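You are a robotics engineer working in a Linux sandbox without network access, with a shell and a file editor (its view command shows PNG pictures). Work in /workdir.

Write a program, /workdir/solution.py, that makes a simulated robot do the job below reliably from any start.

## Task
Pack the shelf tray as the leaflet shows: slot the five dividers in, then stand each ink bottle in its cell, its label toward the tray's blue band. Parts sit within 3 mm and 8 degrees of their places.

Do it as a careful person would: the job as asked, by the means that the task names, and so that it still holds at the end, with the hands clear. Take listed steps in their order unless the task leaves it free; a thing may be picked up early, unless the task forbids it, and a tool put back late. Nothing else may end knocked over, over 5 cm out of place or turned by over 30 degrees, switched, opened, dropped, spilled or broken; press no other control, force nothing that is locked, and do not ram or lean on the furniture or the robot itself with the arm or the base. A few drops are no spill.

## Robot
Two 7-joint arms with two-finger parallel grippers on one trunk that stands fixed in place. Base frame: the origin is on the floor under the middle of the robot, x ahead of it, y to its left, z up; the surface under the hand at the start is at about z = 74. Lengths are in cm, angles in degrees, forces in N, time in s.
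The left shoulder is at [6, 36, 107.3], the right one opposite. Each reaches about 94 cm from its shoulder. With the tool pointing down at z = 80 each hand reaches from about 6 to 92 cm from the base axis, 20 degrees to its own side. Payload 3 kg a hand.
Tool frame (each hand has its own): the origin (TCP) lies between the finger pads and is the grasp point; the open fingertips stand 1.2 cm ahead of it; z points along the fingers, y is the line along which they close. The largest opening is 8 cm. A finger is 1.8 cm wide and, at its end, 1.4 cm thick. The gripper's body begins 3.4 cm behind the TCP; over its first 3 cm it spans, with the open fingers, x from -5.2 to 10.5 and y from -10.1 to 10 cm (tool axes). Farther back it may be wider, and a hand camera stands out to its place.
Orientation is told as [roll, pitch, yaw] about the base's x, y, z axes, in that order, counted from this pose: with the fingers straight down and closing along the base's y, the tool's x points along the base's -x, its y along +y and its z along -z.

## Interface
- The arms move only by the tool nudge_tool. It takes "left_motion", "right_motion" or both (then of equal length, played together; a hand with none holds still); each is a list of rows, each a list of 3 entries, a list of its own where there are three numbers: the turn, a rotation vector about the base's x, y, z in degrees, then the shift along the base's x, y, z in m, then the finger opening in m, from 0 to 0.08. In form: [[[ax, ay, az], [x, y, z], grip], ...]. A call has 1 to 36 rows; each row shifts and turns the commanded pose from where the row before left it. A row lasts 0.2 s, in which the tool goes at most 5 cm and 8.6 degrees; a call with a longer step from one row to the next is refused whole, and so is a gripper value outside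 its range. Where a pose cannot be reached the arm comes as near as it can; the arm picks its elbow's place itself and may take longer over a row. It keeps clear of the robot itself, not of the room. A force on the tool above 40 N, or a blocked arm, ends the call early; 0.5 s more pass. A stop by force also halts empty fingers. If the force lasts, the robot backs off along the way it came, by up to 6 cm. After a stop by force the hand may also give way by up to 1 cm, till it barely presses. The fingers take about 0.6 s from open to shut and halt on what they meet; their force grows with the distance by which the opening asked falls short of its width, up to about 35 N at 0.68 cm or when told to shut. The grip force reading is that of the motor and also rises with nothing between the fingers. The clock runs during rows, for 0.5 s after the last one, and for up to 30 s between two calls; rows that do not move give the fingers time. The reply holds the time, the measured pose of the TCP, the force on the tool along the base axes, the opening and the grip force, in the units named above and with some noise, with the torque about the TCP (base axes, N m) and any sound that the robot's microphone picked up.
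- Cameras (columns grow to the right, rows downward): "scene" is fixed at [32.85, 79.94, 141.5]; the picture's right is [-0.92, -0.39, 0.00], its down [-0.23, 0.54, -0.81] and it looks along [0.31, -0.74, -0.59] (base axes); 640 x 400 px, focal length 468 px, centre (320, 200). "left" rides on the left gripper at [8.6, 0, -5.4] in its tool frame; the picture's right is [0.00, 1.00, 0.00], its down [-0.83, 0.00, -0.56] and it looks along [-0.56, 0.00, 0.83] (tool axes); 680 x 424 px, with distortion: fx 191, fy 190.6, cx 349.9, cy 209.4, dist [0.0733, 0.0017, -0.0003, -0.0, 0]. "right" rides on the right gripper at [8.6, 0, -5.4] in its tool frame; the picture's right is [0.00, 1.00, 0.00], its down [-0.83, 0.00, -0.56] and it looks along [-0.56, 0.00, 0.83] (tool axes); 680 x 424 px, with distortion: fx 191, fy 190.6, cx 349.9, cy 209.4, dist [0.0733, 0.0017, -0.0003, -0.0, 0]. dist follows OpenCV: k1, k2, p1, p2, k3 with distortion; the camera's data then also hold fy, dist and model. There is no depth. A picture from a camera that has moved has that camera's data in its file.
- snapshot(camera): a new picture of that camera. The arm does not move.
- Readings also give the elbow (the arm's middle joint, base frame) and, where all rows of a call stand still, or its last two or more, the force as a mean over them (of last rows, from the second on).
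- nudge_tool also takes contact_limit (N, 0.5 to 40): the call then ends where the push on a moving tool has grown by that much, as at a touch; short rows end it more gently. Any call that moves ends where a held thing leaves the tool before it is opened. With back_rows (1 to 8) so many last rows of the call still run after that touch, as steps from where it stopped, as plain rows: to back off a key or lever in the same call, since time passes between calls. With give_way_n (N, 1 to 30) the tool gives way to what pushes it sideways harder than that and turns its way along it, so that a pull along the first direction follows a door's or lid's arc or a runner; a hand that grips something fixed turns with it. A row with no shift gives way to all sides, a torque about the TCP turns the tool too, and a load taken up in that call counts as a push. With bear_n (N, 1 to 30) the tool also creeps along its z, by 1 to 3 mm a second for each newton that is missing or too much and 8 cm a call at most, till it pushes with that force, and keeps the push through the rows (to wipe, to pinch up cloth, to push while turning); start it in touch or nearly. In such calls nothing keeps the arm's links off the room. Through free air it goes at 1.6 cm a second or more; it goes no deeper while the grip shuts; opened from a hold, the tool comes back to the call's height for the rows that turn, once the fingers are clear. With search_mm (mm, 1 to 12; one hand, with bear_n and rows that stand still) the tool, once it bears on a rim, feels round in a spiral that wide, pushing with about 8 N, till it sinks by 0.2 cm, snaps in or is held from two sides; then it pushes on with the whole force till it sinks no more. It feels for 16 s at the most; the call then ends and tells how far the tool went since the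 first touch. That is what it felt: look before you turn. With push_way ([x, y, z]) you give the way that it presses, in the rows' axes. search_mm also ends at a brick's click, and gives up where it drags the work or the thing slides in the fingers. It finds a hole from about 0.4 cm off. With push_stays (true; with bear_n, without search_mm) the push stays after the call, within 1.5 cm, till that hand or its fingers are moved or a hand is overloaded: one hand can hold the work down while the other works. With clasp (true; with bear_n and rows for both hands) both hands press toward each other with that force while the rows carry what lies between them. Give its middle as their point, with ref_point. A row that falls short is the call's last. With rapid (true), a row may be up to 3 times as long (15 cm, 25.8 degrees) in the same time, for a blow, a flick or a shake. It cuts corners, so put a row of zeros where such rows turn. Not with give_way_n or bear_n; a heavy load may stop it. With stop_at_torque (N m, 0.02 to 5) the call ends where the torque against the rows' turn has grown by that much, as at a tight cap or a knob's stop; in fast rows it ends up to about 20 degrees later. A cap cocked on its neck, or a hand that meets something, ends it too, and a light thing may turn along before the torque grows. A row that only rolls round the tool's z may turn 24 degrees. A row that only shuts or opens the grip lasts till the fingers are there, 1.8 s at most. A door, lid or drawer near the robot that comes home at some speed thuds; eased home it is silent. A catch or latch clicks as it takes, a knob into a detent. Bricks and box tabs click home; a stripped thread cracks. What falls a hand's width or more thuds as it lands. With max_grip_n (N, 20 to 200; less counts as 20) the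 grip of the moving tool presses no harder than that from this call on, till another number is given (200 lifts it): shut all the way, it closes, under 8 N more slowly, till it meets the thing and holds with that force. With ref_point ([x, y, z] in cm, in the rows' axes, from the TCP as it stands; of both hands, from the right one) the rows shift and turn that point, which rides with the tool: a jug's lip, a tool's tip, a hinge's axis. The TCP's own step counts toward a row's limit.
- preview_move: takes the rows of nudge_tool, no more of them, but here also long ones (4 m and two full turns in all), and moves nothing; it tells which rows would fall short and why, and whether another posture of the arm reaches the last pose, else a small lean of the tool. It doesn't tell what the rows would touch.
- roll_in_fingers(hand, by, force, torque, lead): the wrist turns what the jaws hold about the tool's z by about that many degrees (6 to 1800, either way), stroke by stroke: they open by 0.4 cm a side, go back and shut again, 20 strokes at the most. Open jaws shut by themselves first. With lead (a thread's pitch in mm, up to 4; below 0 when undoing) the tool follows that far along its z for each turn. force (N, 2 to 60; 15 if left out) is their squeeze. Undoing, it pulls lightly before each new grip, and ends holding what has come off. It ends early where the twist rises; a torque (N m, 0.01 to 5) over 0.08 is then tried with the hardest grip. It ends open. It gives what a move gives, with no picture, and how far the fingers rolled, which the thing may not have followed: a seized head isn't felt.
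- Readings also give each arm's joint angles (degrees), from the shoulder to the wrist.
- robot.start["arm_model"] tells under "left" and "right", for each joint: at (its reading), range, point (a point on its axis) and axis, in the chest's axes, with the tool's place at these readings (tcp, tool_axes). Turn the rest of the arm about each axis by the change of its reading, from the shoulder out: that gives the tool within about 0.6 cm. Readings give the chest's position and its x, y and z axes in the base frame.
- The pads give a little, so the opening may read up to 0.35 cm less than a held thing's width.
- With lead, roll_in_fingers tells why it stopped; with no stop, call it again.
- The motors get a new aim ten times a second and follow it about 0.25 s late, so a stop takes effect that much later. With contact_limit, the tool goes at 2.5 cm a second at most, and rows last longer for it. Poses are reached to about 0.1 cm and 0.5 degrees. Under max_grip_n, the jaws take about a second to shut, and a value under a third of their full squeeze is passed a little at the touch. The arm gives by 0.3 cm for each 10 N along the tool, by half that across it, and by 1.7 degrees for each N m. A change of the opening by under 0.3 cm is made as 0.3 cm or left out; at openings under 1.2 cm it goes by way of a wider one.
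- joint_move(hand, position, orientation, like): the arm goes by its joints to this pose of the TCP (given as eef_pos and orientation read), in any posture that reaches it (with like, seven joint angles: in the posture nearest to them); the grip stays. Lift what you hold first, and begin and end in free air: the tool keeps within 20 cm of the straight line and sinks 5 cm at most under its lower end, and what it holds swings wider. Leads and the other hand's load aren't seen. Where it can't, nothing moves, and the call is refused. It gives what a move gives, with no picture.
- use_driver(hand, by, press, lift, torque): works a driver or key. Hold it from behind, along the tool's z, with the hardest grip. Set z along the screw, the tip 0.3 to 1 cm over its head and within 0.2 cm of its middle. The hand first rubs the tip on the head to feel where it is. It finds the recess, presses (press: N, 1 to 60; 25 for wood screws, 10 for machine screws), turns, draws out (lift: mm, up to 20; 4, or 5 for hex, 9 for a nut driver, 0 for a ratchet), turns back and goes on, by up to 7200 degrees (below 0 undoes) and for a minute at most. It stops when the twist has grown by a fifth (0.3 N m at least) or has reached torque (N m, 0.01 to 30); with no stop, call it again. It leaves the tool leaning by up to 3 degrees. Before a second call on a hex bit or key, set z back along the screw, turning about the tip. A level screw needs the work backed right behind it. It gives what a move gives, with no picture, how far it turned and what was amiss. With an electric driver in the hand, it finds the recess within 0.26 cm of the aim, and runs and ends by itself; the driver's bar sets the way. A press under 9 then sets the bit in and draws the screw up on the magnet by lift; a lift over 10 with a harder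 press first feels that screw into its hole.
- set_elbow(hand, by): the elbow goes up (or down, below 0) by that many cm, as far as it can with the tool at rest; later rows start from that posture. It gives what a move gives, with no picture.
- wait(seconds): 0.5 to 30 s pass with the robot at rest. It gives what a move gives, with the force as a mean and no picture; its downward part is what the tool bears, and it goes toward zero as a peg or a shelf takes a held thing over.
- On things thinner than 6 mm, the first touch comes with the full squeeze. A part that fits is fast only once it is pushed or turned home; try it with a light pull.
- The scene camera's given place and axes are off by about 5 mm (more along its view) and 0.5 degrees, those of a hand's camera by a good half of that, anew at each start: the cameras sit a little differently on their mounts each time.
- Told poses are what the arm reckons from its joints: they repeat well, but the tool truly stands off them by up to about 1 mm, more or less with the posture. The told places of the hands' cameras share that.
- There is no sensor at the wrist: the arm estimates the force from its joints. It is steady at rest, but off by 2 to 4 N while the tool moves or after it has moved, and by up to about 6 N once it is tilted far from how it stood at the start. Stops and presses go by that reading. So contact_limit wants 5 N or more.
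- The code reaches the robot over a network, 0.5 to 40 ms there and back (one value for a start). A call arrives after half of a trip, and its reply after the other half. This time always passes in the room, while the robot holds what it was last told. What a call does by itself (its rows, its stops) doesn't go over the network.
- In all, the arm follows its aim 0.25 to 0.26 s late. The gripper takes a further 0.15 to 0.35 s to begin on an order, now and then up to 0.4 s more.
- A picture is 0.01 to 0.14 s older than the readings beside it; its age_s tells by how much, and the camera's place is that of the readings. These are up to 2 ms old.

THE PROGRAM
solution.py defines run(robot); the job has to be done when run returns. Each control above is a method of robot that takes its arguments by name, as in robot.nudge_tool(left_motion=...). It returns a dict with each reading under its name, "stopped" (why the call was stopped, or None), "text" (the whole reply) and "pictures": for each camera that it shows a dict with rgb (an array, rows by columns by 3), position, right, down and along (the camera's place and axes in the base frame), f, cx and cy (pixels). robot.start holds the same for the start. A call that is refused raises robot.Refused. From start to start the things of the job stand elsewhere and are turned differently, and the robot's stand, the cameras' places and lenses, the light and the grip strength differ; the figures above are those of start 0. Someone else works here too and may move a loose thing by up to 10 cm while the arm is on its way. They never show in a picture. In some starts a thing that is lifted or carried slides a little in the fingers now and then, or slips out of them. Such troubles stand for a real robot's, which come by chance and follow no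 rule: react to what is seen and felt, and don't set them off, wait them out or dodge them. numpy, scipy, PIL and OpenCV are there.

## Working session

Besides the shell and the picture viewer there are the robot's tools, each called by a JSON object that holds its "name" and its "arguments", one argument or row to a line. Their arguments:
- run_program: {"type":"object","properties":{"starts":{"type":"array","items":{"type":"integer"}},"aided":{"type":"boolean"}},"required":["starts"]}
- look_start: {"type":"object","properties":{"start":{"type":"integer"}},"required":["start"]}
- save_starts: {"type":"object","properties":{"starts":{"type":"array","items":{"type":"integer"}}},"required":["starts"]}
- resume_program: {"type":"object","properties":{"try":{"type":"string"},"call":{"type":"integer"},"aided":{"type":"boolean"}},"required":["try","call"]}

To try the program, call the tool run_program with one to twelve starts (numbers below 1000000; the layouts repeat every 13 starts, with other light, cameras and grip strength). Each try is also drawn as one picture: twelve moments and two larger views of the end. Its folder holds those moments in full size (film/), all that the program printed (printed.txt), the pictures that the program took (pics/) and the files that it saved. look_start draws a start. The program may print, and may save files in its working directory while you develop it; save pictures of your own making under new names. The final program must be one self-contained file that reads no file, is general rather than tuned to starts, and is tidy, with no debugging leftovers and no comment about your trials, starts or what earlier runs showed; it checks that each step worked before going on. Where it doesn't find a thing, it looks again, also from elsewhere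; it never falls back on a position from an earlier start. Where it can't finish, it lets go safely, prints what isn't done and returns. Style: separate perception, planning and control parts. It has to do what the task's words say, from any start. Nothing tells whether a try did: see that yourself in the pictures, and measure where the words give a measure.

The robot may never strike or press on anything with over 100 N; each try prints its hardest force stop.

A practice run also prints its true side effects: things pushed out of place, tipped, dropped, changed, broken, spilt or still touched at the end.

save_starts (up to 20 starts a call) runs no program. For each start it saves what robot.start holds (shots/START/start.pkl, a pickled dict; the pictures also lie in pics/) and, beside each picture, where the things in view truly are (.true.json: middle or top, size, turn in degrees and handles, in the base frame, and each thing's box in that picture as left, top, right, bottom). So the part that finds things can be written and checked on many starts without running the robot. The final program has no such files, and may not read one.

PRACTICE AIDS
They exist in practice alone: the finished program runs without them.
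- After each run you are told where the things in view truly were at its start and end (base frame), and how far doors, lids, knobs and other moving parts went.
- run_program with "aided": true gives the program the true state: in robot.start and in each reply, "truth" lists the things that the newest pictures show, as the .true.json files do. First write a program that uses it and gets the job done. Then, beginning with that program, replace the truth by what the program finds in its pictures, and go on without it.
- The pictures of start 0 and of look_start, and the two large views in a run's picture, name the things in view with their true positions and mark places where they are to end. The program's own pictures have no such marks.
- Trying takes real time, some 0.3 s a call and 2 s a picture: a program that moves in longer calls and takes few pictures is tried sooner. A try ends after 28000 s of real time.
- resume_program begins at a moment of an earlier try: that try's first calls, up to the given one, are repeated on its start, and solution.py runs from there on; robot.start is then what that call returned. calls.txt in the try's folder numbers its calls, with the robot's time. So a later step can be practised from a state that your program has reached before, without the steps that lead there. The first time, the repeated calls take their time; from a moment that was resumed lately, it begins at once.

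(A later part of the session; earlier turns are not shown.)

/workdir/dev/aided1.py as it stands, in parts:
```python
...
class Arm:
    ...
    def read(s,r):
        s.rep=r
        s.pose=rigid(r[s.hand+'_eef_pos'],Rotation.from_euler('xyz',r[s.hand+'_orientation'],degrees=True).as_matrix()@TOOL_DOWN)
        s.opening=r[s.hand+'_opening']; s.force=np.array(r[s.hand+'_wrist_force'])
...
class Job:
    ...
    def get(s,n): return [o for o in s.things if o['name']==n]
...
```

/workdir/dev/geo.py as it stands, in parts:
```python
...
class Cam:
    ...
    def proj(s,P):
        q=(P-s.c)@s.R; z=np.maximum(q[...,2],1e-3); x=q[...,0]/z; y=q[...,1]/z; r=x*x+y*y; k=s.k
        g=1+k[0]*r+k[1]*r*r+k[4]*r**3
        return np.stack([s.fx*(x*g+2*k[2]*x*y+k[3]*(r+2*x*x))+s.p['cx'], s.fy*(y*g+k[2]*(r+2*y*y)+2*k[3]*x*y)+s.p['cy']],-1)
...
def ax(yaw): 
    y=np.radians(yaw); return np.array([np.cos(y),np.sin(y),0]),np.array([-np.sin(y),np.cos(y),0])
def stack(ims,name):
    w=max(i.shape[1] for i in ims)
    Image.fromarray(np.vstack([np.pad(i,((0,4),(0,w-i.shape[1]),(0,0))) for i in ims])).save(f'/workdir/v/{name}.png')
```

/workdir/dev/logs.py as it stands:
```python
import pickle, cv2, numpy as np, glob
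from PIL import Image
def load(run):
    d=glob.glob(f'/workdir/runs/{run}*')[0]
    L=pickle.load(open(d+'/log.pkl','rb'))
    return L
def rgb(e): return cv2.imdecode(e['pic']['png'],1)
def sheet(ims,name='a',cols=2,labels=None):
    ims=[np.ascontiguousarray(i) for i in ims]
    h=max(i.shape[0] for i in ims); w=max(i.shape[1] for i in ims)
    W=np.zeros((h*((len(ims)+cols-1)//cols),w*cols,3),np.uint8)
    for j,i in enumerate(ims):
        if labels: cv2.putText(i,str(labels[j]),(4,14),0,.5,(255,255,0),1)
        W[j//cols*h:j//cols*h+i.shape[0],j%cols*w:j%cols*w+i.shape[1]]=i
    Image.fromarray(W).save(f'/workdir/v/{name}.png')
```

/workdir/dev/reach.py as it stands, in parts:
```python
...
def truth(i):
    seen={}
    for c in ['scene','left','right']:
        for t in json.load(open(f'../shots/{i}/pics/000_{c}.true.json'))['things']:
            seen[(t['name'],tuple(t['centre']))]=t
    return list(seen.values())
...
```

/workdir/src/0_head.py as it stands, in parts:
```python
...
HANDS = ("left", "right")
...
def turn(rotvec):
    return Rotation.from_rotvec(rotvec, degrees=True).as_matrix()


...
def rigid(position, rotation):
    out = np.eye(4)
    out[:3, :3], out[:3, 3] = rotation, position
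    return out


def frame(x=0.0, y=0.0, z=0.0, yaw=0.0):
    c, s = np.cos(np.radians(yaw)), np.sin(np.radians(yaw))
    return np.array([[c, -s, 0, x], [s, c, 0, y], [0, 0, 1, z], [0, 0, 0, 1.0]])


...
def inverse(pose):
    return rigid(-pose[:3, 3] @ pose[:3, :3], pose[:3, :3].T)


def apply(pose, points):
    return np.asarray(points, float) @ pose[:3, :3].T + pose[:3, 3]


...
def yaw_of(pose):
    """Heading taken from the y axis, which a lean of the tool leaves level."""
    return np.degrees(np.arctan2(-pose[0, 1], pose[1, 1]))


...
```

{"name": "run_program", "arguments": {
  "starts": [3,4,8,12],
  "aided": true
}}

```text
start 3: the program crashed; ended at 182 s after 130 calls; force stops 0; side effects: case green is still touched; picture: runs/006_start3/film.png
truly, at the start (base frame, cm): shelf tray middle [75.8, 4.7, 76.0], turned -89.0 degrees; long divider middle [77.7, 37.3, 76.6], turned -117.0 degrees; short divider middle [72.6, 48.3, 76.6], turned -27.0 degrees; short divider middle [70.1, 43.4, 76.6], turned -27.0 degrees; short divider middle [67.6, 38.5, 76.6], turned -27.0 degrees; short divider middle [65.1, 33.6, 76.6], turned -27.0 degrees; red ink bottle middle [68.9, -36.8, 77.9], turned -27.0 degrees; red ink bottle middle [51.3, -7.6, 77.9], turned 131.0 degrees; orange ink bottle middle [87.4, 8.9, 77.9], turned -84.0 degrees; orange ink bottle middle [62.6, -13.8, 77.9], turned 27.0 degrees; green ink bottle middle [89.2, -15.0, 77.9], turned 61.0 degrees; green ink bottle middle [69.6, -28.8, 77.9], turned 56.0 degrees; blue ink bottle middle [55.7, -23.1, 77.9], turned 173.0 degrees; blue ink bottle middle [84.5, -37.8, 77.9], turned 62.0 degrees; purple ink bottle middle [60.3, 3.6, 77.9], turned 65.0 degrees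; purple ink bottle middle [81.6, -25.4, 77.9], turned 65.0 degrees
truly, at the end (base frame, cm): shelf tray middle [75.9, 4.6, 76.0], turned -89.0 degrees; long divider middle [75.9, 4.6, 76.2], turned 91.0 degrees; short divider middle [75.7, 12.1, 76.2], turned 1.0 degrees; short divider middle [75.9, 7.1, 76.2], turned 2.0 degrees; short divider middle [76.0, 2.1, 76.2], turned 2.0 degrees; short divider middle [76.1, -2.9, 76.2], turned 2.0 degrees; red ink bottle middle [68.9, -36.8, 77.9], turned -27.0 degrees; red ink bottle middle [78.1, 14.7, 78.3], turned -85.0 degrees; orange ink bottle middle [87.4, 8.9, 77.9], turned -84.0 degrees; orange ink bottle middle [78.3, 9.7, 78.3], turned -89.0 degrees; green ink bottle middle [89.2, -15.0, 77.9], turned 61.0 degrees; green ink bottle middle [72.7, -15.8, 87.0], turned -1.0 degrees; blue ink bottle middle [55.7, -23.1, 77.9], turned 173.0 degrees; blue ink bottle middle [84.5, -37.8, 77.9], turned 62.0 degrees; purple ink bottle middle [60.3, 3.6, 77.9], turned 65.0 degrees; purple ink bottle middle [81.6, -25.4, 77.9], turned 65.0 degrees
225037172))
 171.5 l park       n16 p[ 41.92  45.96 102.01] err[-0.08 -0.04  0.01] a0.1 F[ 1.3 -1.  -0.1] o3.62 q[-9.0, -27.5, -6.5, 154.2, -3.6, 53.2, -12.5] post[ 32.4 -15.4]  
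 174.0 r hover      n10 p[ 69.64 -28.76  89.4 ] err[0.04 0.04 0.  ] a0.1 F[ 0.3 -0.7 -1. ] o4.99 q[4.1, 41.2, 10.8, 83.5, -27.0, 80.7, -31.8] post[63.1 47.2]  
 176.0 r down       n7 p[ 69.6  -28.77  81.4 ] err[0.   0.03 0.  ] a0.1 F[ 0.5  0.2 -0.4] o4.99 q[4.7, 48.5, 9.6, 83.2, -28.3, 74.1, -29.4] post[63.2 44.8]  
 177.1 r shut       n1 p[ 69.6  -28.79  81.39] err[ 0.    0.   -0.01] a0.1 F[ 0.9  0.1 -0.2] o2.72 q[4.7, 48.5, 9.6, 83.1, -28.3, 74.1, -29.4] post[63.2 44.8]  
 180.1 r carry      n25 p[ 72.57 -17.19  90.99] err[ -5.78 -21.91   0.2 ] a94.6 F[-1.6 -2.   0.2] o2.72 q[11.4, 68.7, 9.4, 30.6, -3.4, 110.3, 11.3] post[ 71.9 -10.5]  
 180.8 r align      n17 p[ 72.54 -16.88  90.84] err[ -5.81 -21.6    4.25] a93.3 F[-0.4 -2.4 -1.2] o2.72 q[11.6, 70.2, 9.4, 28.2, -2.8, 111.3, 12.7] post[ 71.9 -12. ]  
inhand [-0.02 -0.05  0.05] 0 -0.3
 182.2 r insert     n36 p[ 72.64 -15.78  90.44] err[ -4.11 -14.55   6.12] a62.6 F[-0.4 -1.7 -1.9] o2.72 q[11.6, 71.6, 10.2, 26.4, -0.9, 110.8, 17.9] post[ 71.9 -17.8]  
Traceback (most recent call last):
  File "solution.py", line 324, in run
    try: Job(robot).run()
         ~~~~~~~~~~~~~~^^
  File "solution.py", line 319, in run
    s.bottle(o,frame(x,y,.4))
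    ~~~~~~~~^^^^^^^^^^^^^^^^^
  File "solution.py", line 290, in bottle
    if best is not None and o['tilt']<5: s.carry(o,best,lambda:tray['T']@local)
                                         ~~~~~~~^^^^^^^^^^^^^^^^^^^^^^^^^^^^^^^
  File "solution.py", line 307, in carry
    A.go(raised(B@G,.05),tag='insert',step=.5,contact_limit=8)
    ~~~~^^^^^^^^^^^^^^^^^^^^^^^^^^^^^^^^^^^^^^^^^^^^^^^^^^^^^^
  File "solution.py", line 178, in go
    return s.follow(poses+[a]*still,tag,**kw)
           ~~~~~~~~^^^^^^^^^^^^^^^^^^^^^^^^^^
  File "solution.py", line 167, in follow
    r=s.robot.nudge_tool(**{s.hand+'_motion':rows},**kw); s.read(r)
Refused: row 1 steps farther than a row can; nothing moved

start 4: the program ran to its end; ended at 343 s after 237 calls; force stops 0; side effects: none; picture: runs/006_start4/film.png
truly, at the start (base frame, cm): shelf tray middle [55.5, 13.1, 76.0], turned 99.0 degrees; long divider middle [83.2, 49.0, 76.6], turned -61.0 degrees; short divider middle [71.3, 51.0, 76.6], turned 29.0 degrees; short divider middle [73.9, 46.2, 76.6], turned 29.0 degrees; short divider middle [76.6, 41.4, 76.6], turned 29.0 degrees; short divider middle [79.2, 36.6, 76.6], turned 29.0 degrees; red ink bottle middle [88.8, -14.5, 77.9], turned 160.0 degrees; red ink bottle middle [81.2, -5.7, 77.9], turned -3.0 degrees; orange ink bottle middle [73.7, 25.8, 77.9], turned 3.0 degrees; orange ink bottle middle [58.9, -15.2, 77.9], turned 97.0 degrees; green ink bottle middle [84.5, 20.7, 77.9], turned 145.0 degrees; green ink bottle middle [72.0, -19.7, 77.9], turned -171.0 degrees; blue ink bottle middle [77.1, 8.8, 77.9], turned -179.0 degrees; blue ink bottle middle [69.1, -30.8, 77.9], turned 63.0 degrees; purple ink bottle middle [81.3, -13.8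, 77.9], turned 143.0 degrees; purple ink bottle middle [60.9, -7.1, 77.9], turned 72.0 degrees
truly, at the end (base frame, cm): shelf tray middle [55.6, 12.8, 76.0], turned 99.0 degrees; long divider middle [55.6, 12.8, 76.2], turned -81.0 degrees; short divider middle [56.8, 5.4, 76.2], turned 9.0 degrees; short divider middle [56.0, 10.3, 76.2], turned 9.0 degrees; short divider middle [55.2, 15.2, 76.2], turned 9.0 degrees; short divider middle [54.4, 20.2, 76.2], turned 9.0 degrees; red ink bottle middle [59.6, 3.4, 78.3], turned 99.0 degrees; red ink bottle middle [54.7, 2.5, 78.3], turned 99.0 degrees; orange ink bottle middle [58.8, 8.3, 78.3], turned 100.0 degrees; orange ink bottle middle [54.0, 7.5, 78.3], turned 99.0 degrees; green ink bottle middle [58.0, 13.2, 78.3], turned 99.0 degrees; green ink bottle middle [53.2, 12.4, 78.3], turned 99.0 degrees; blue ink bottle middle [57.3, 18.0, 78.3], turned 99.0 degrees; blue ink bottle middle [52.3, 17.4, 78.3], turned 99.0 degrees; purple ink bottle middle [56.6, 23.1, 78.3], turned 99.0 degrees; purple ink bottle middle [51.6, 22.3, 78.3], turned 99.0 degrees

start 8: the program ran to its end; ended at 368 s after 249 calls; force stops 0; side effects: none; picture: runs/006_start8/film.png
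truly, at the start (base frame, cm): shelf tray middle [60.3, 7.2, 76.0], turned -154.0 degrees; long divider middle [78.0, 39.7, 76.6], turned -114.0 degrees; short divider middle [72.4, 50.5, 76.6], turned -24.0 degrees; short divider middle [70.1, 45.5, 76.6], turned -24.0 degrees; short divider middle [67.9, 40.4, 76.6], turned -24.0 degrees; short divider middle [65.6, 35.4, 76.6], turned -24.0 degrees; red ink bottle middle [74.2, 22.4, 77.9], turned -19.0 degrees; red ink bottle middle [71.7, -18.9, 77.9], turned 146.0 degrees; orange ink bottle middle [80.4, 5.4, 77.9], turned -170.0 degrees; orange ink bottle middle [77.3, -8.1, 77.9], turned 123.0 degrees; green ink bottle middle [86.5, -11.2, 77.9], turned -48.0 degrees; green ink bottle middle [89.8, -18.7, 77.9], turned -104.0 degrees; blue ink bottle middle [72.0, -27.3, 77.9], turned 137.0 degrees; blue ink bottle middle [76.0, -36.2, 77.9], turned -129.0 degrees; purple ink bottle middle [48.2, -8.1, 77.9], turned 15.0 degrees; purple ink bottle middle [66.2, -36.2, 77.9], turned -99.0 degrees
truly, at the end (base frame, cm): shelf tray middle [60.3, 7.2, 76.0], turned -154.0 degrees; long divider middle [60.3, 7.2, 76.2], turned -154.0 degrees; short divider middle [67.0, 10.5, 76.2], turned -64.0 degrees; short divider middle [62.5, 8.3, 76.2], turned -64.0 degrees; short divider middle [58.0, 6.1, 76.2], turned -64.0 degrees; short divider middle [53.6, 3.9, 76.2], turned -64.0 degrees; red ink bottle middle [68.3, 13.8, 78.3], turned -154.0 degrees; red ink bottle middle [70.4, 9.4, 78.3], turned -154.0 degrees; orange ink bottle middle [63.7, 11.5, 78.3], turned -154.0 degrees; orange ink bottle middle [65.9, 7.2, 78.3], turned -154.0 degrees; green ink bottle middle [61.4, 5.0, 78.3], turned -154.0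 degrees; green ink bottle middle [59.3, 9.5, 78.3], turned -153.0 degrees; blue ink bottle middle [56.9, 2.7, 78.3], turned -154.0 degrees; blue ink bottle middle [54.7, 7.3, 78.3], turned -154.0 degrees; purple ink bottle middle [52.5, 0.6, 78.3], turned -154.0 degrees; purple ink bottle middle [50.2, 5.1, 78.3], turned -154.0 degrees

start 12: the program ran to its end; ended at 340 s after 223 calls; force stops 0; side effects: none; picture: runs/006_start12/film.png
truly, at the start (base frame, cm): shelf tray middle [48.0, 3.3, 76.0], turned 122.0 degrees; long divider middle [63.1, 32.1, 76.6], turned -100.0 degrees; short divider middle [55.1, 41.1, 76.6], turned -10.0 degrees; short divider middle [54.1, 35.7, 76.6], turned -10.0 degrees; short divider middle [53.1, 30.3, 76.6], turned -10.0 degrees; short divider middle [52.1, 24.9, 76.6], turned -10.0 degrees; red ink bottle middle [75.5, -20.0, 77.9], turned 59.0 degrees; red ink bottle middle [53.3, -18.7, 77.9], turned -180.0 degrees; orange ink bottle middle [72.6, -7.8, 77.9], turned 108.0 degrees; orange ink bottle middle [84.3, -29.0, 77.9], turned 98.0 degrees; green ink bottle middle [72.9, 0.1, 77.9], turned 77.0 degrees; green ink bottle middle [61.6, -31.7, 77.9], turned -91.0 degrees; blue ink bottle middle [68.9, 8.1, 77.9], turned -76.0 degrees; blue ink bottle middle [64.0, -20.1, 77.9], turned 173.0 degrees; purple ink bottle middle [91.3, -19.3, 77.9], turned -165.0 degrees; purple ink bottle middle [66.2, -39.4, 77.9], turned 104.0 degrees
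truly, at the end (base frame, cm): shelf tray middle [48.1, 2.9, 76.0], turned 122.0 degrees; long divider middle [48.2, 3.0, 76.2], turned 122.0 degrees; short divider middle [52.2, -3.4, 76.2], turned 32.0 degrees; short divider middle [49.4, 0.8, 76.2], turned 32.0 degrees; short divider middle [46.8, 5.1, 76.2], turned 32.0 degrees; short divider middle [44.2, 9.3, 76.2], turned 32.0 degrees; red ink bottle middle [55.6, -4.3, 78.3], turned 122.0 degrees; red ink bottle middle [51.3, -6.8, 78.3], turned 122.0 degrees; orange ink bottle middle [48.7, -2.6, 78.3], turned 122.0 degrees; orange ink bottle middle [52.9, -0.1, 78.3], turned 122.0 degrees; green ink bottle middle [50.3, 4.2, 78.3], turned 122.0 degrees; green ink bottle middle [46.0, 1.6, 78.3], turned 122.0 degrees; blue ink bottle middle [47.7, 8.4, 78.3], turned 122.0 degrees; blue ink bottle middle [43.4, 5.9, 78.3], turned 122.0 degrees; purple ink bottle middle [91.3, -19.3, 77.9], turned -165.0 degrees; purple ink bottle middle [45.0, 12.7, 78.3], turned 122.0 degrees
```

```bash
cd /workdir; for s in 3 4 8 12; do echo == $s; grep -E 'MOVED|LOST|AFTER|NO PLAN|^stage|^bottle' runs/006_start$s/printed.txt | sed 's/np.float64//g' | sed -E 's/([0-9]\.[0-9]{2})[0-9]+/\1/g' | cut -c1-170; grep -E 'inhand' runs/006_start$s/printed.txt | awk '{printf "%s;", $0}' | sed 's/inhand//g; s/  */ /g'; echo; grep -E ' insert ' runs/006_start$s/printed.txt | sed -E 's/.*err(\[[^]]*\]).*post\[[^]]*\] ?(.{0,4}).*/\1\2/' | tr '\n' ' ' | sed 's/  */ /g'; echo; done
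```

```text
== 3
bottle red ink bottle ((0.89), 'left', 0, 90, (2.45))
bottle orange ink bottle ((1.54), 'left', 0, 0, (1.84))
bottle green ink bottle ((4.82), 'right', -30, 0, (1.31))
 [ 0. -0.03 -0.02] 0; [ 0.02 -0.01 -0.01] 1; [-0.01 0.04 -0.07] 1; [0. 0.05 0.02] 0; [-0.04 0.04 -0.03] 0; [-0.03 -0.09 -0.08] 0 4.2; [ 0.06 -0.01 0.05] 0 0.2; [-0.02 -0.05 0.05] 0 -0.3;
[-0.08 0.04 0.02] [ 0.06 -0.01 0.01] [ 0.06 -0.03 -0. ] [0. 0.03 0.02] [ 0.03 -0.03 0.01] [0. 0.01 0.03] [ 0.02 0.09 -0.01] [ -4.11 -14.55 6.12] 
== 4
MOVED {'name': 'orange ink bottle', 'centre': [65.2, 30.0, 77.9], 'size': [4.4, 4.4, 7.8], 'yaw': 9.0, 'tilt': 0, 'foot_top_z': [74.0, 81.8]} [73.7 25.8 74. ]
bottle red ink bottle ((2.60), 'right', 10, 0, (1.24))
bottle orange ink bottle ((0.88), 'right', 0, 0, (1.93))
bottle green ink bottle ((1.52), 'right', 0, 0, (1.88))
bottle blue ink bottle ((0.72), 'right', 0, 0, (1.91))
bottle purple ink bottle ((0.60), 'right', 0, 0, (1.84))
stage
bottle red ink bottle ((4.09), 'right', 30, 210, (0.68))
bottle red ink bottle ((0.46), 'right', 0, 270, (1.80))
bottle orange ink bottle ((3.54), 'left', -10, 315, (0.38))
bottle green ink bottle ((3.28), 'left', 10, 240, (0.31))
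bottle blue ink bottle ((3.06), 'left', 10, 135, (0.47))
bottle purple ink bottle ((4.04), 'right', 10, 240, (0.31))
 [-0.11 -0.02 -0.02] 0; [0.03 0.01 0.01] 1; [-0.01 -0.08 -0.02] 0; [0.07 0.01 0.01] 0; [-0.03 -0.01 0.05] 0; [-0.03 -0.05 -0.01] 0 0.2; [-0.02 -0.05 0.03] 0 0.1; [ 0.01 -0.1 -0.04] 1 0.0; [-0.04 0.02 0.03] 0 0.1; [ 0.05 -0.05 0. ] 0 0.1; [-0.03 0.08 -0.01] 0 0.0; [ 0.04 -0.02 -0.01] 1 -0.2; [0.05 0.08 0. ] 0 0.2; [-0.04 0.04 -0. ] 0 0.0; [ 0.01 -0.02 0.06] 0 0.0; [ 0.05 -0.06 -0.02] 0 0.2;
[ 0.01 -0.02 0.02] [-0.02 -0.03 0.02]stop [-0.03 -0.02 0.02] [ 0.03 -0.08 0.01] [-0.01 0.01 0.01] [-0. -0.02 -0.03] [0.02 0.02 0.05] [-0. 0.05 -0.05] [-0.01 0.04 0.08] [ 0.06 0.01 -0.04] [ 0. -0. -0.01] [ 0.02 0.03 -0.04] [ 0.07 -0.03 -0.03] [ 0.01 -0. 0.03] [ 0.04 -0.04 -0.02] [ 0.06 -0.04 -0.02] 
== 8
bottle red ink bottle ((1.70), 'right', 0, 180, (2.27))
bottle orange ink bottle ((0.98), 'right', 0, 180, (1.94))
stage
bottle green ink bottle ((3.65), 'right', 40, 75, (1.31))
bottle green ink bottle ((0.77), 'right', 0, 180, (1.93))
bottle blue ink bottle ((0.41), 'right', 0, 180, (1.92))
bottle purple ink bottle ((1.15), 'right', 0, 180, (1.87))
bottle red ink bottle ((1.34), 'left', 0, 90, (1.85))
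bottle orange ink bottle ((2.87), 'left', 10, 135, (0.43))
stage
bottle green ink bottle ((4.10), 'right', 30, 105, (1.19))
bottle green ink bottle ((2.68), 'right', 10, 135, (0.43))
bottle blue ink bottle ((2.62), 'right', 10, 135, (0.47))
bottle purple ink bottle ((2.85), 'right', 10, 135, (0.47))
 [-0.05 0.01 -0.03] 1; [ 0.05 0.02 -0.06] 0; [ 0.02 0.02 -0.07] 0; [-0.05 -0.03 -0.06] 0; [ 0.06 0. -0.03] 0; [-0.01 -0.01 0.05] 1 -0.1; [0.03 0.01 0.01] 0 -0.2; [-0.05 0.05 -0.04] 0 0.1; [ 0.02 -0.04 -0.02] 0 0.2; [ 0. 0.06 -0.04] 1 0.1; [ 0.02 -0.07 -0.08] 0 0.1; [-0.02 0.01 0.02] 0 0.1; [ 0.01 0.01 -0.05] 0 0.1; [-0.01 0.05 0.01] 1 -0.1; [ 0. -0.02 -0. ] 0 0.8; [-0.08 -0.04 -0.38] 0 0.3; [ 0.01 -0.06 -0.04] 0 0.2;
[0. 0. 0.02] [ 0.05 -0.01 -0. ] [-0.01 -0.04 0.01] [-0.02 0. 0.01] [-0.03 -0.04 0.03] [-0.01 -0.06 0.04] [-0.05 0.04 0.03] [ 0.04 -0.03 -0.03] [ 0.01 0.04 -0.08] [-0.08 -0.01 -0.02] [ 0.04 -0.03 0.02] [ 0.09 -0.03 -0.03] [ 0.05 -0.04 0.01] [ 0.1 -0. 0.04] [-0.05 0.03 -0.01] [-0.02 -0. 0.3 ] [ 0.02 -0.05 -0.04] 
== 12
bottle red ink bottle ((0.42), 'left', 0, 180, (2.45))
bottle orange ink bottle ((1.62), 'right', 0, 0, (1.82))
bottle green ink bottle ((1.16), 'right', 0, 0, (1.88))
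bottle blue ink bottle ((0.85), 'right', 0, 180, (1.88))
bottle purple ink bottle ((1.17), 'right', 0, 0, (1.86))
MOVED {'name': 'purple ink bottle', 'centre': [57.1, -42.8, 77.9], 'size': [4.4, 4.4, 7.8], 'yaw': 103.0, 'tilt': 0, 'foot_top_z': [74.0, 81.8]} [ 66.2 -39.4  74. ]
MOVED {'name': 'purple ink bottle', 'centre': [57.1, -42.8, 77.9], 'size': [4.4, 4.4, 7.8], 'yaw': 103.0, 'tilt': 0, 'foot_top_z': [74.0, 81.8]} [ 91.3 -19.3  74. ]
MOVED {'name': 'purple ink bottle', 'centre': [91.3, -19.3, 77.9], 'size': [4.4, 4.4, 7.8], 'yaw': -165.0, 'tilt': 0, 'foot_top_z': [74.0, 81.8]} [ 57.1 -42.8  74. ]
MOVED {'name': 'purple ink bottle', 'centre': [57.1, -42.8, 77.9], 'size': [4.4, 4.4, 7.8], 'yaw': 103.0, 'tilt': 0, 'foot_top_z': [74.0, 81.8]} [ 91.3 -19.3  74. ]
bottle red ink bottle ((0.29), 'right', 0, 270, (1.80))
MOVED {'name': 'purple ink bottle', 'centre': [91.3, -19.3, 77.9], 'size': [4.4, 4.4, 7.8], 'yaw': -165.0, 'tilt': 0, 'foot_top_z': [74.0, 81.8]} [ 57.1 -42.8  74. ]
MOVED {'name': 'purple ink bottle', 'centre': [57.1, -42.8, 77.9], 'size': [4.4, 4.4, 7.8], 'yaw': 103.0, 'tilt': 0, 'foot_top_z': [74.0, 81.8]} [ 91.3 -19.3  74. ]
MOVED {'name': 'purple ink bottle', 'centre': [91.3, -19.3, 77.9], 'size': [4.4, 4.4, 7.8], 'yaw': -165.0, 'tilt': 0, 'foot_top_z': [74.0, 81.8]} [ 57.1 -42.8  74. ]
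MOVED {'name': 'purple ink bottle', 'centre': [57.1, -42.8, 77.9], 'size': [4.4, 4.4, 7.8], 'yaw': 103.0, 'tilt': 0, 'foot_top_z': [74.0, 81.8]} [ 91.3 -19.3  74. ]
MOVED {'name': 'purple ink bottle', 'centre': [91.3, -19.3, 77.9], 'size': [4.4, 4.4, 7.8], 'yaw': -165.0, 'tilt': 0, 'foot_top_z': [74.0, 81.8]} [ 57.1 -42.8  74. ]
MOVED {'name': 'purple ink bottle', 'centre': [57.1, -42.8, 77.9], 'size': [4.4, 4.4, 7.8], 'yaw': 103.0, 'tilt': 0, 'foot_top_z': [74.0, 81.8]} [ 91.3 -19.3  74. ]
MOVED {'name': 'purple ink bottle', 'centre': [91.3, -19.3, 77.9], 'size': [4.4, 4.4, 7.8], 'yaw': -165.0, 'tilt': 0, 'foot_top_z': [74.0, 81.8]} [ 57.1 -42.8  74. ]
MOVED {'name': 'purple ink bottle', 'centre': [57.1, -42.8, 77.9], 'size': [4.4, 4.4, 7.8], 'yaw': 103.0, 'tilt': 0, 'foot_top_z': [74.0, 81.8]} [ 91.3 -19.3  74. ]
bottle orange ink bottle ((3.13), 'right', 10, 240, (0.31))
MOVED {'name': 'purple ink bottle', 'centre': [91.3, -19.3, 77.9], 'size': [4.4, 4.4, 7.8], 'yaw': -165.0, 'tilt': 0, 'foot_top_z': [74.0, 81.8]} [ 57.1 -42.8  74. ]
MOVED {'name': 'purple ink bottle', 'centre': [57.1, -42.8, 77.9], 'size': [4.4, 4.4, 7.8], 'yaw': 103.0, 'tilt': 0, 'foot_top_z': [74.0, 81.8]} [ 91.3 -19.3  74. ]
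MOVED {'name': 'purple ink bottle', 'centre': [91.3, -19.3, 77.9], 'size': [4.4, 4.4, 7.8], 'yaw': -165.0, 'tilt': 0, 'foot_top_z': [74.0, 81.8]} [ 57.1 -42.8  74. ]
MOVED {'name': 'purple ink bottle', 'centre': [57.1, -42.8, 77.9], 'size': [4.4, 4.4, 7.8], 'yaw': 103.0, 'tilt': 0, 'foot_top_z': [74.0, 81.8]} [ 91.3 -19.3  74. ]
MOVED {'name': 'purple ink bottle', 'centre': [91.3, -19.3, 77.9], 'size': [4.4, 4.4, 7.8], 'yaw': -165.0, 'tilt': 0, 'foot_top_z': [74.0, 81.8]} [ 57.1 -42.8  74. ]
MOVED {'name': 'purple ink bottle', 'centre': [57.1, -42.8, 77.9], 'size': [4.4, 4.4, 7.8], 'yaw': 103.0, 'tilt': 0, 'foot_top_z': [74.0, 81.8]} [ 91.3 -19.3  74. ]
MOVED {'name': 'purple ink bottle', 'centre': [91.3, -19.3, 77.9], 'size': [4.4, 4.4, 7.8], 'yaw': -165.0, 'tilt': 0, 'foot_top_z': [74.0, 81.8]} [ 57.1 -42.8  74. ]
MOVED {'name': 'purple ink bottle', 'centre': [57.1, -42.8, 77.9], 'size': [4.4, 4.4, 7.8], 'yaw': 103.0, 'tilt': 0, 'foot_top_z': [74.0, 81.8]} [ 91.3 -19.3  74. ]
bottle green ink bottle ((3.34), 'right', 10, 240, (0.31))
MOVED {'name': 'purple ink bottle', 'centre': [91.3, -19.3, 77.9], 'size': [4.4, 4.4, 7.8], 'yaw': -165.0, 'tilt': 0, 'foot_top_z': [74.0, 81.8]} [ 57.1 -42.8  74. ]
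MOVED {'name': 'purple ink bottle', 'centre': [57.1, -42.8, 77.9], 'size': [4.4, 4.4, 7.8], 'yaw': 103.0, 'tilt': 0, 'foot_top_z': [74.0, 81.8]} [ 91.3 -19.3  74. ]
MOVED {'name': 'purple ink bottle', 'centre': [91.3, -19.3, 77.9], 'size': [4.4, 4.4, 7.8], 'yaw': -165.0, 'tilt': 0, 'foot_top_z': [74.0, 81.8]} [ 57.1 -42.8  74. ]
MOVED {'name': 'purple ink bottle', 'centre': [57.1, -42.8, 77.9], 'size': [4.4, 4.4, 7.8], 'yaw': 103.0, 'tilt': 0, 'foot_top_z': [74.0, 81.8]} [ 91.3 -19.3  74. ]
MOVED {'name': 'purple ink bottle', 'centre': [91.3, -19.3, 77.9], 'size': [4.4, 4.4, 7.8], 'yaw': -165.0, 'tilt': 0, 'foot_top_z': [74.0, 81.8]} [ 57.1 -42.8  74. ]
MOVED {'name': 'purple ink bottle', 'centre': [57.1, -42.8, 77.9], 'size': [4.4, 4.4, 7.8], 'yaw': 103.0, 'tilt': 0, 'foot_top_z': [74.0, 81.8]} [ 91.3 -19.3  74. ]
MOVED {'name': 'purple ink bottle', 'centre': [91.3, -19.3, 77.9], 'size': [4.4, 4.4, 7.8], 'yaw': -165.0, 'tilt': 0, 'foot_top_z': [74.0, 81.8]} [ 57.1 -42.8  74. ]
MOVED {'name': 'purple ink bottle', 'centre': [57.1, -42.8, 77.9], 'size': [4.4, 4.4, 7.8], 'yaw': 103.0, 'tilt': 0, 'foot_top_z': [74.0, 81.8]} [ 91.3 -19.3  74. ]
bottle blue ink bottle ((3.82), 'right', 10, 120, (0.31))
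MOVED {'name': 'purple ink bottle', 'centre': [91.3, -19.3, 77.9], 'size': [4.4, 4.4, 7.8], 'yaw': -165.0, 'tilt': 0, 'foot_top_z': [74.0, 81.8]} [ 57.1 -42.8  74. ]
MOVED {'name': 'purple ink bottle', 'centre': [57.1, -42.8, 77.9], 'size': [4.4, 4.4, 7.8], 'yaw': 103.0, 'tilt': 0, 'foot_top_z': [74.0, 81.8]} [ 91.3 -19.3  74. ]
MOVED {'name': 'purple ink bottle', 'centre': [91.3, -19.3, 77.9], 'size': [4.4, 4.4, 7.8], 'yaw': -165.0, 'tilt': 0, 'foot_top_z': [74.0, 81.8]} [ 57.1 -42.8  74. ]
MOVED {'name': 'purple ink bottle', 'centre': [57.1, -42.8, 77.9], 'size': [4.4, 4.4, 7.8], 'yaw': 103.0, 'tilt': 0, 'foot_top_z': [74.0, 81.8]} [ 91.3 -19.3  74. ]
MOVED {'name': 'purple ink bottle', 'centre': [91.3, -19.3, 77.9], 'size': [4.4, 4.4, 7.8], 'yaw': -165.0, 'tilt': 0, 'foot_top_z': [74.0, 81.8]} [ 57.1 -42.8  74. ]
MOVED {'name': 'purple ink bottle', 'centre': [57.1, -42.8, 77.9], 'size': [4.4, 4.4, 7.8], 'yaw': 103.0, 'tilt': 0, 'foot_top_z': [74.0, 81.8]} [ 91.3 -19.3  74. ]
MOVED {'name': 'purple ink bottle', 'centre': [91.3, -19.3, 77.9], 'size': [4.4, 4.4, 7.8], 'yaw': -165.0, 'tilt': 0, 'foot_top_z': [74.0, 81.8]} [ 57.1 -42.8  74. ]
MOVED {'name': 'purple ink bottle', 'centre': [57.1, -42.8, 77.9], 'size': [4.4, 4.4, 7.8], 'yaw': 103.0, 'tilt': 0, 'foot_top_z': [74.0, 81.8]} [ 91.3 -19.3  74. ]
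bottle purple ink bottle ((2.72), 'right', -10, 315, (0.47))
MOVED {'name': 'purple ink bottle', 'centre': [91.3, -19.3, 77.9], 'size': [4.4, 4.4, 7.8], 'yaw': -165.0, 'tilt': 0, 'foot_top_z': [74.0, 81.8]} [ 57.1 -42.8  74. ]
MOVED {'name': 'purple ink bottle', 'centre': [57.1, -42.8, 77.9], 'size': [4.4, 4.4, 7.8], 'yaw': 103.0, 'tilt': 0, 'foot_top_z': [74.0, 81.8]} [ 91.3 -19.3  74. ]
MOVED {'name': 'purple ink bottle', 'centre': [91.3, -19.3, 77.9], 'size': [4.4, 4.4, 7.8], 'yaw': -165.0, 'tilt': 0, 'foot_top_z': [74.0, 81.8]} [ 57.1 -42.8  74. ]
MOVED {'name': 'purple ink bottle', 'centre': [57.1, -42.8, 77.9], 'size': [4.4, 4.4, 7.8], 'yaw': 103.0, 'tilt': 0, 'foot_top_z': [74.0, 81.8]} [ 91.3 -19.3  74. ]
MOVED {'name': 'purple ink bottle', 'centre': [45.0, 12.7, 83.2], 'size': [4.4, 4.4, 7.8], 'yaw': 122.0, 'tilt': 0, 'foot_top_z': [79.2, 87.1]} [40.7 10.1 74.4]
MOVED {'name': 'purple ink bottle', 'centre': [45.0, 12.7, 78.3], 'size': [4.4, 4.4, 7.8], 'yaw': 122.0, 'tilt': 0, 'foot_top_z': [74.4, 82.2]} [45.  12.7 79.2]
 [ 0.05 0.01 -0.11] 0; [-0.01 -0.07 0. ] 0; [-0.05 -0.03 -0.04] 1; [ 0.03 -0.03 -0.01] 0; [-0.01 -0.05 0. ] 0; [ 0.06 -0.07 0.04] 0 0.2; [-0.03 0.01 -0.06] 1 -0.2; [-0.02 -0.08 0.03] 0 -0.1; [ 0.01 -0.07 -0. ] 0 0.1; [0. 0. 0.] 0 0.0; [-0.02 0.06 0.03] 0 0.1; [ 0.02 -0.04 -0.03] 0 -0.1; [-0.01 -0. -0.05] 0 -0.1; [0.02 0.04 0. ] 0 -0.0; [-51.82 -22.16 -5.2 ] 0 72.8;
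[0.01 0. 0.01] [ 0.06 -0.03 0.02] [-0.03 -0.02 0. ] [-0.01 0.06 0.01] [ 0.05 -0.03 0.02]stop [ 0.03 -0.04 0.09] [0.01 0.02 0.01] [ 0.05 0.01 -0.03] [0.07 0.03 0. ] [ 0.03 -0.02 -0.04] [0.01 0.01 0.04] [ 0.03 -0.05 -0.05] [ 0.03 -0. 0.05] [ 0.04 -0.07 -0.05] [ 0. -0. 0.04] 
```

```bash
cd /workdir/dev; cat > g3.py <<'E'
from geo import *
import logs
L=logs.load('006_start8'); S=[e for e in L if e['kind']=='snap']
for e in S: e['pic']['rgb']=logs.rgb(e)
ex,ey=ax(-154); o=np.array([60.3,7.2,78]); ims=[]
def nog(cam,o,a,b,ra,rb,res):
    A,B=np.meshgrid(np.arange(ra[0],ra[1],res),np.arange(rb[1],rb[0],-res))
    uv=cam.proj(np.array(o)+A[...,None]*np.array(a)+B[...,None]*np.array(b)).astype(np.float32)
    return np.clip(cv2.remap(cam.p['rgb'],uv[...,0],uv[...,1],cv2.INTER_CUBIC)*1.3,0,255).astype(np.uint8)
pick=lambda t,i: [e for e in S if e['tag']==t][i]
es=[pick('calib',3),pick('survey',4),pick('div_done',4),pick('bot_low',2),pick('bot_done',7),pick('bot_low',11)]
ims=[nog(Cam(e['pic']),o,ex,ey,(-14,14),(-7,7),0.04) for e in es]
logs.sheet(ims,labels=[e['tag'] for e in es])
import json
from reach import truth
r=[]
for i in range(13):
    T=truth(i); l=T[1]; sh=np.array([t['centre'] for t in T[2:6]]); d=sh[-1]-sh[0]; ex=d/np.linalg.norm(d); ey=np.array([-ex[1],ex[0],0]); r.append(np.stack([(sh-l['centre'])@ex,(sh-l['centre'])@ey]))
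print(np.mean(r,0).round(2),np.std(r,0).round(2))
E
python3 g3.py
```

```text
[[-7.48 -2.    3.5   9.  ]
 [-9.5  -9.5  -9.5  -9.5 ]] [[0.05 0.06 0.05 0.06]
 [0.03 0.05 0.04 0.03]]
```

View /workdir/v/a.png

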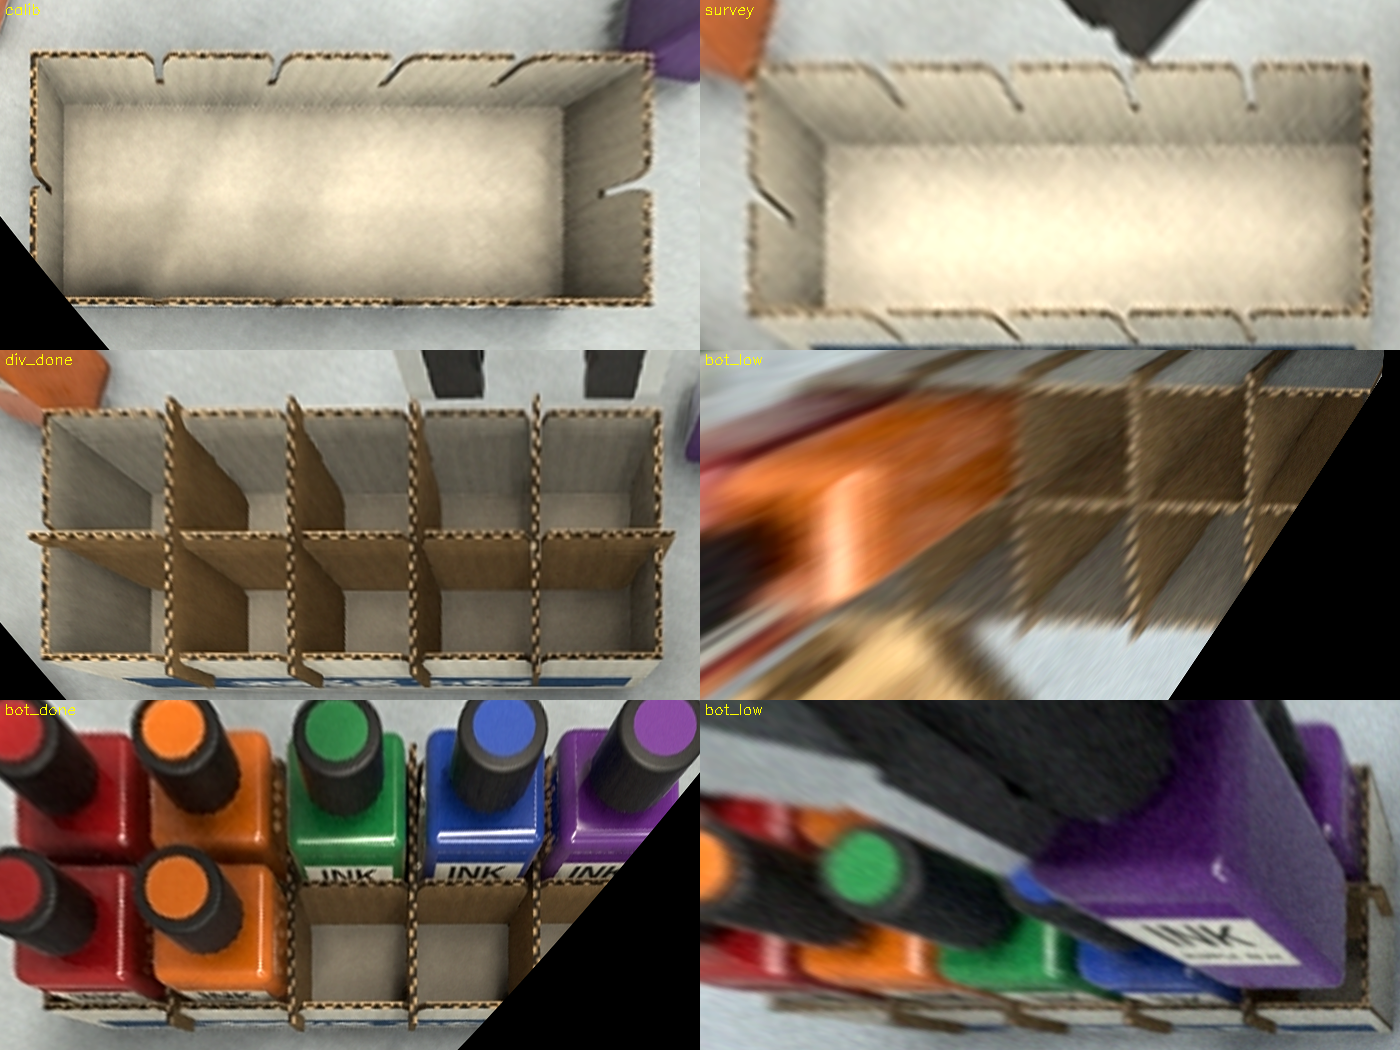

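```bash
cd /workdir/src; cat > 1_view.py <<'E'

# ======================================================================================
# Perception: pictures
# ======================================================================================

CAMERA_MOUNT = rigid([8.6, 0.0, -5.4], np.array([[0, 1, 0], [-0.827, 0, -0.5622], [-0.5622, 0, 0.827]]).T)
LAST_CLEAR_ROW = 362        # below it a hand's camera sees the gripper's body
HUES = {"red": 358.0, "orange": 23.0, "green": 143.0, "blue": 222.0, "purple": 276.0}


@dataclass
class Block:
    """A box with rounded upright edges; half is measured to the outside."""
    pose: np.ndarray
    half: tuple
    radius: float = 0.0

    def hides(self, eye, points):
        """Whether the block lies between the eye and each point."""
        back = inverse(self.pose)
        start = apply(back, eye)
        way = apply(back, points) - start
        way = np.where(np.abs(way) < 1e-9, 1e-9, way)
        half = np.array(self.half)
        a, b = (-half - start) / way, (half - start) / way
        enter, leave = np.minimum(a, b).max(-1), np.maximum(a, b).min(-1)
        return (enter < leave) & (enter < 1) & (leave > 0)

    def distance(self, points):
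        q = np.abs(apply(inverse(self.pose), points)) - self.half
        side = q[..., :2] + self.radius
        flat = np.linalg.norm(np.maximum(side, 0), axis=-1) + np.minimum(side.max(-1), 0) - self.radius
        both = np.stack([flat, q[..., 2]], -1)
        return np.linalg.norm(np.maximum(both, 0), axis=-1) + np.minimum(both.max(-1), 0)


def finger_blocks(tool, opening):
    blocks = []
    for side in (-1, 1):
        blocks.append(Block(tool @ frame(0, side * (opening / 2 + 0.7), 0.1), (1.05, 0.85, 1.25)))
        blocks.append(Block(tool @ frame(0, side * (opening / 2 + 1.6), -2.3), (1.25, 1.3, 1.3)))
    return blocks


class Mount:
    """How far a hand's camera truly sits from where it is told to be."""

    def __init__(self):
        self.error = np.eye(4)


class View:
    """One picture of a hand's camera, balanced so that the table top is neutral and of brightness 1."""

    def __init__(self, picture, mount, opening):
        u, _, v = np.linalg.svd(np.array([picture[k] for k in ("right", "down", "along")], float).T)
        self.told = rigid(picture["position"], u @ v)
        self.tool = self.told @ inverse(CAMERA_MOUNT)
        self.mount = mount
        self.focal = np.array([picture["f"], picture.get("fy", picture["f"])], float)
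        self.centre = np.array([picture["cx"], picture["cy"]], float)
        self.lens = np.array(picture.get("dist", np.zeros(5)), float)
        self.rgb = self._balanced(np.asarray(picture["rgb"], np.float32))
        self.fingers = finger_blocks(self.tool, opening)

    @staticmethod
    def _balanced(rgb):
        pixels = rgb[:LAST_CLEAR_ROW:4, ::4].reshape(-1, 3) + 1
        light = pixels.mean(1)
        grey = (np.ptp(pixels, axis=1) < 0.3 * light) & (light > 0.3 * np.percentile(light, 90))
        pixels = pixels[grey] if grey.sum() > 100 else pixels
        warmth = pixels[:, 0] / pixels[:, 2]
        return rgb / np.median(pixels[warmth <= np.percentile(warmth, 60)], axis=0)

    @property
    def pose(self):
        return self.told @ self.mount.error

    @property
    def eye(self):
        return self.pose[:3, 3]

    def project(self, points):
        q = apply(inverse(self.pose), points)
        depth = np.maximum(q[..., 2], 1e-3 + 0.2 * np.hypot(q[..., 0], q[..., 1]))
        x, y = q[..., 0] / depth, q[..., 1] / depth
        k1, k2, p1, p2, k3 = self.lens
        r = x * x + y * y
        grow = 1 + r * (k1 + r * (k2 + r * k3))
        bent = (x * grow + 2 * p1 * x * y + p2 * (r + 2 * x * x), y * grow + p1 * (r + 2 * y * y) + 2 * p2 * x * y)
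        return np.stack(bent, -1) * self.focal + self.centre

    def inside(self, pixels, margin=3):
        u, v = pixels[..., 0], pixels[..., 1]
        return (u > margin) & (u < self.rgb.shape[1] - 1 - margin) & (v > margin) & (v < LAST_CLEAR_ROW)

    def sees(self, points, blocks=()):
        seen = self.inside(self.project(points))
        for block in [*self.fingers, *blocks]:
            seen &= ~block.hides(self.eye, points)
        return seen

    def sample(self, pixels, image=None):
        """Values of the picture, or of a map made from it, at an array of pixels."""
        image = self.rgb if image is None else image
        flat = pixels.reshape(-1, 2).astype(np.float32)
        padded = np.resize(flat, (-(-len(flat) // 256), 256, 2))
        values = cv2.remap(image, padded, None, cv2.INTER_LINEAR, borderMode=cv2.BORDER_REPLICATE)
        return values.reshape(-1, *image.shape[2:])[:len(flat)].reshape(pixels.shape[:-1] + image.shape[2:])

    def colours(self, points):
        return self.sample(self.project(points))


def hue_of(rgb):
    """Hue in degrees and saturation of an array of colours."""
    hsv = cv2.cvtColor(np.ascontiguousarray(rgb, np.float32).reshape(1, -1, 3), cv2.COLOR_RGB2HSV)
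    return hsv[0, :, 0].reshape(rgb.shape[:-1]), hsv[0, :, 1].reshape(rgb.shape[:-1])


def ramp(value, low, high):
    return np.clip((value - low) / (high - low), 0, 1)


@dataclass
class Marks:
    """Points of a model, each with the line in one picture on which it was found."""
    view: View
    points: np.ndarray
    pixels: np.ndarray
    normals: np.ndarray
    sigma: np.ndarray

    def misses(self, pose):
        return ((self.view.project(apply(pose, self.points)) - self.pixels) * self.normals).sum(1) / self.sigma


def solve(misses, start, spread, rounds=4):
    """Robust least squares; spread tells how far each unknown is expected to lie from zero."""
    x, spread = np.array(start, float), np.asarray(spread, float)
    for _ in range(rounds):
        r = misses(x)
        slope = np.stack([(misses(x + step) - r) / 1e-3 for step in 1e-3 * np.eye(len(x))], 1)
        weight = 1 / (1 + (r / 2.5) ** 2)
        normal = slope.T @ (slope * weight[:, None]) + np.diag(spread ** -2.0)
        x -= np.linalg.solve(normal, slope.T @ (weight * r) + x / spread ** 2)
    return x, np.sqrt(np.diag(np.linalg.inv(normal)))


def shifted(pose, x):
    """A pose moved in its own axes, by x, y and yaw or by three shifts and a rotation vector."""
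    return pose @ (frame(x[0], x[1], 0, x[2]) if len(x) == 3 else rigid(x[:3], turn(x[3:])))

E
cd ../dev; cat > P.py <<'E'
import glob
exec(''.join(open(f).read() for f in sorted(glob.glob('/workdir/src/[0-4]*.py'))))
import logs
np.set_printoptions(suppress=True,linewidth=200,precision=3)
def views(run):
    S=[e for e in logs.load(run) if e['kind']=='snap']; M={h:Mount() for h in HANDS}
    for e in S:
        e['v']=View(dict(e['pic'],rgb=logs.rgb(e)),M[e['hand']],e['opening'])
    return S,M
def tframe(t): return frame(t['centre'][0],t['centre'][1],t['foot_top_z'][0],t['yaw'])
def tget(e,n): return [t for t in e['truth'] if n in t['name']]
def show(v): return np.clip(v.rgb*170,0,255).astype(np.uint8)
E
cat > t1.py <<'E'
from P import *
S,M=views('006_start8')
ims=[]
for e in [e for e in S if e['tag']=='div_shut'][:3]+[e for e in S if e['tag']=='calib'][:2]:
    v=e['v']
    if e['tag']=='calib': T=tframe(tget(e,'tray')[0])@frame(0,-5,4)
    else: T=frame(*v.tool[:3,3],yaw_of(v.tool))
    s=np.arange(-12,12,.02); d=np.arange(-.8,.8,.02)
    pts=np.stack([*np.meshgrid(s,d),0*np.meshgrid(s,d)[0]],-1)
    c=v.colours(apply(T,pts)); ims.append(np.clip(c*230,0,255).astype(np.uint8))
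    I=c[...,0]; m=(s>-8)&(s<-1.5) if e['tag']!='calib' else s>-20
    I=I[:,m]; I=(I-I.mean(1,keepdims=True))*np.hanning(m.sum())
    Ps=np.arange(.6,1,.004); E=np.abs(I@np.exp(2j*np.pi*s[m][:,None]/Ps)); i,j=np.unravel_index(E.argmax(),E.shape); print(Ps[j],d[i])
logs.sheet(ims,cols=1)
E
python3 t1.py
```

```text
0.7520000000000001 0.18000000000000083
0.7400000000000001 0.1600000000000008
0.7400000000000001 0.1600000000000008
0.7160000000000001 -0.35999999999999965
0.7120000000000001 -0.01999999999999935
```

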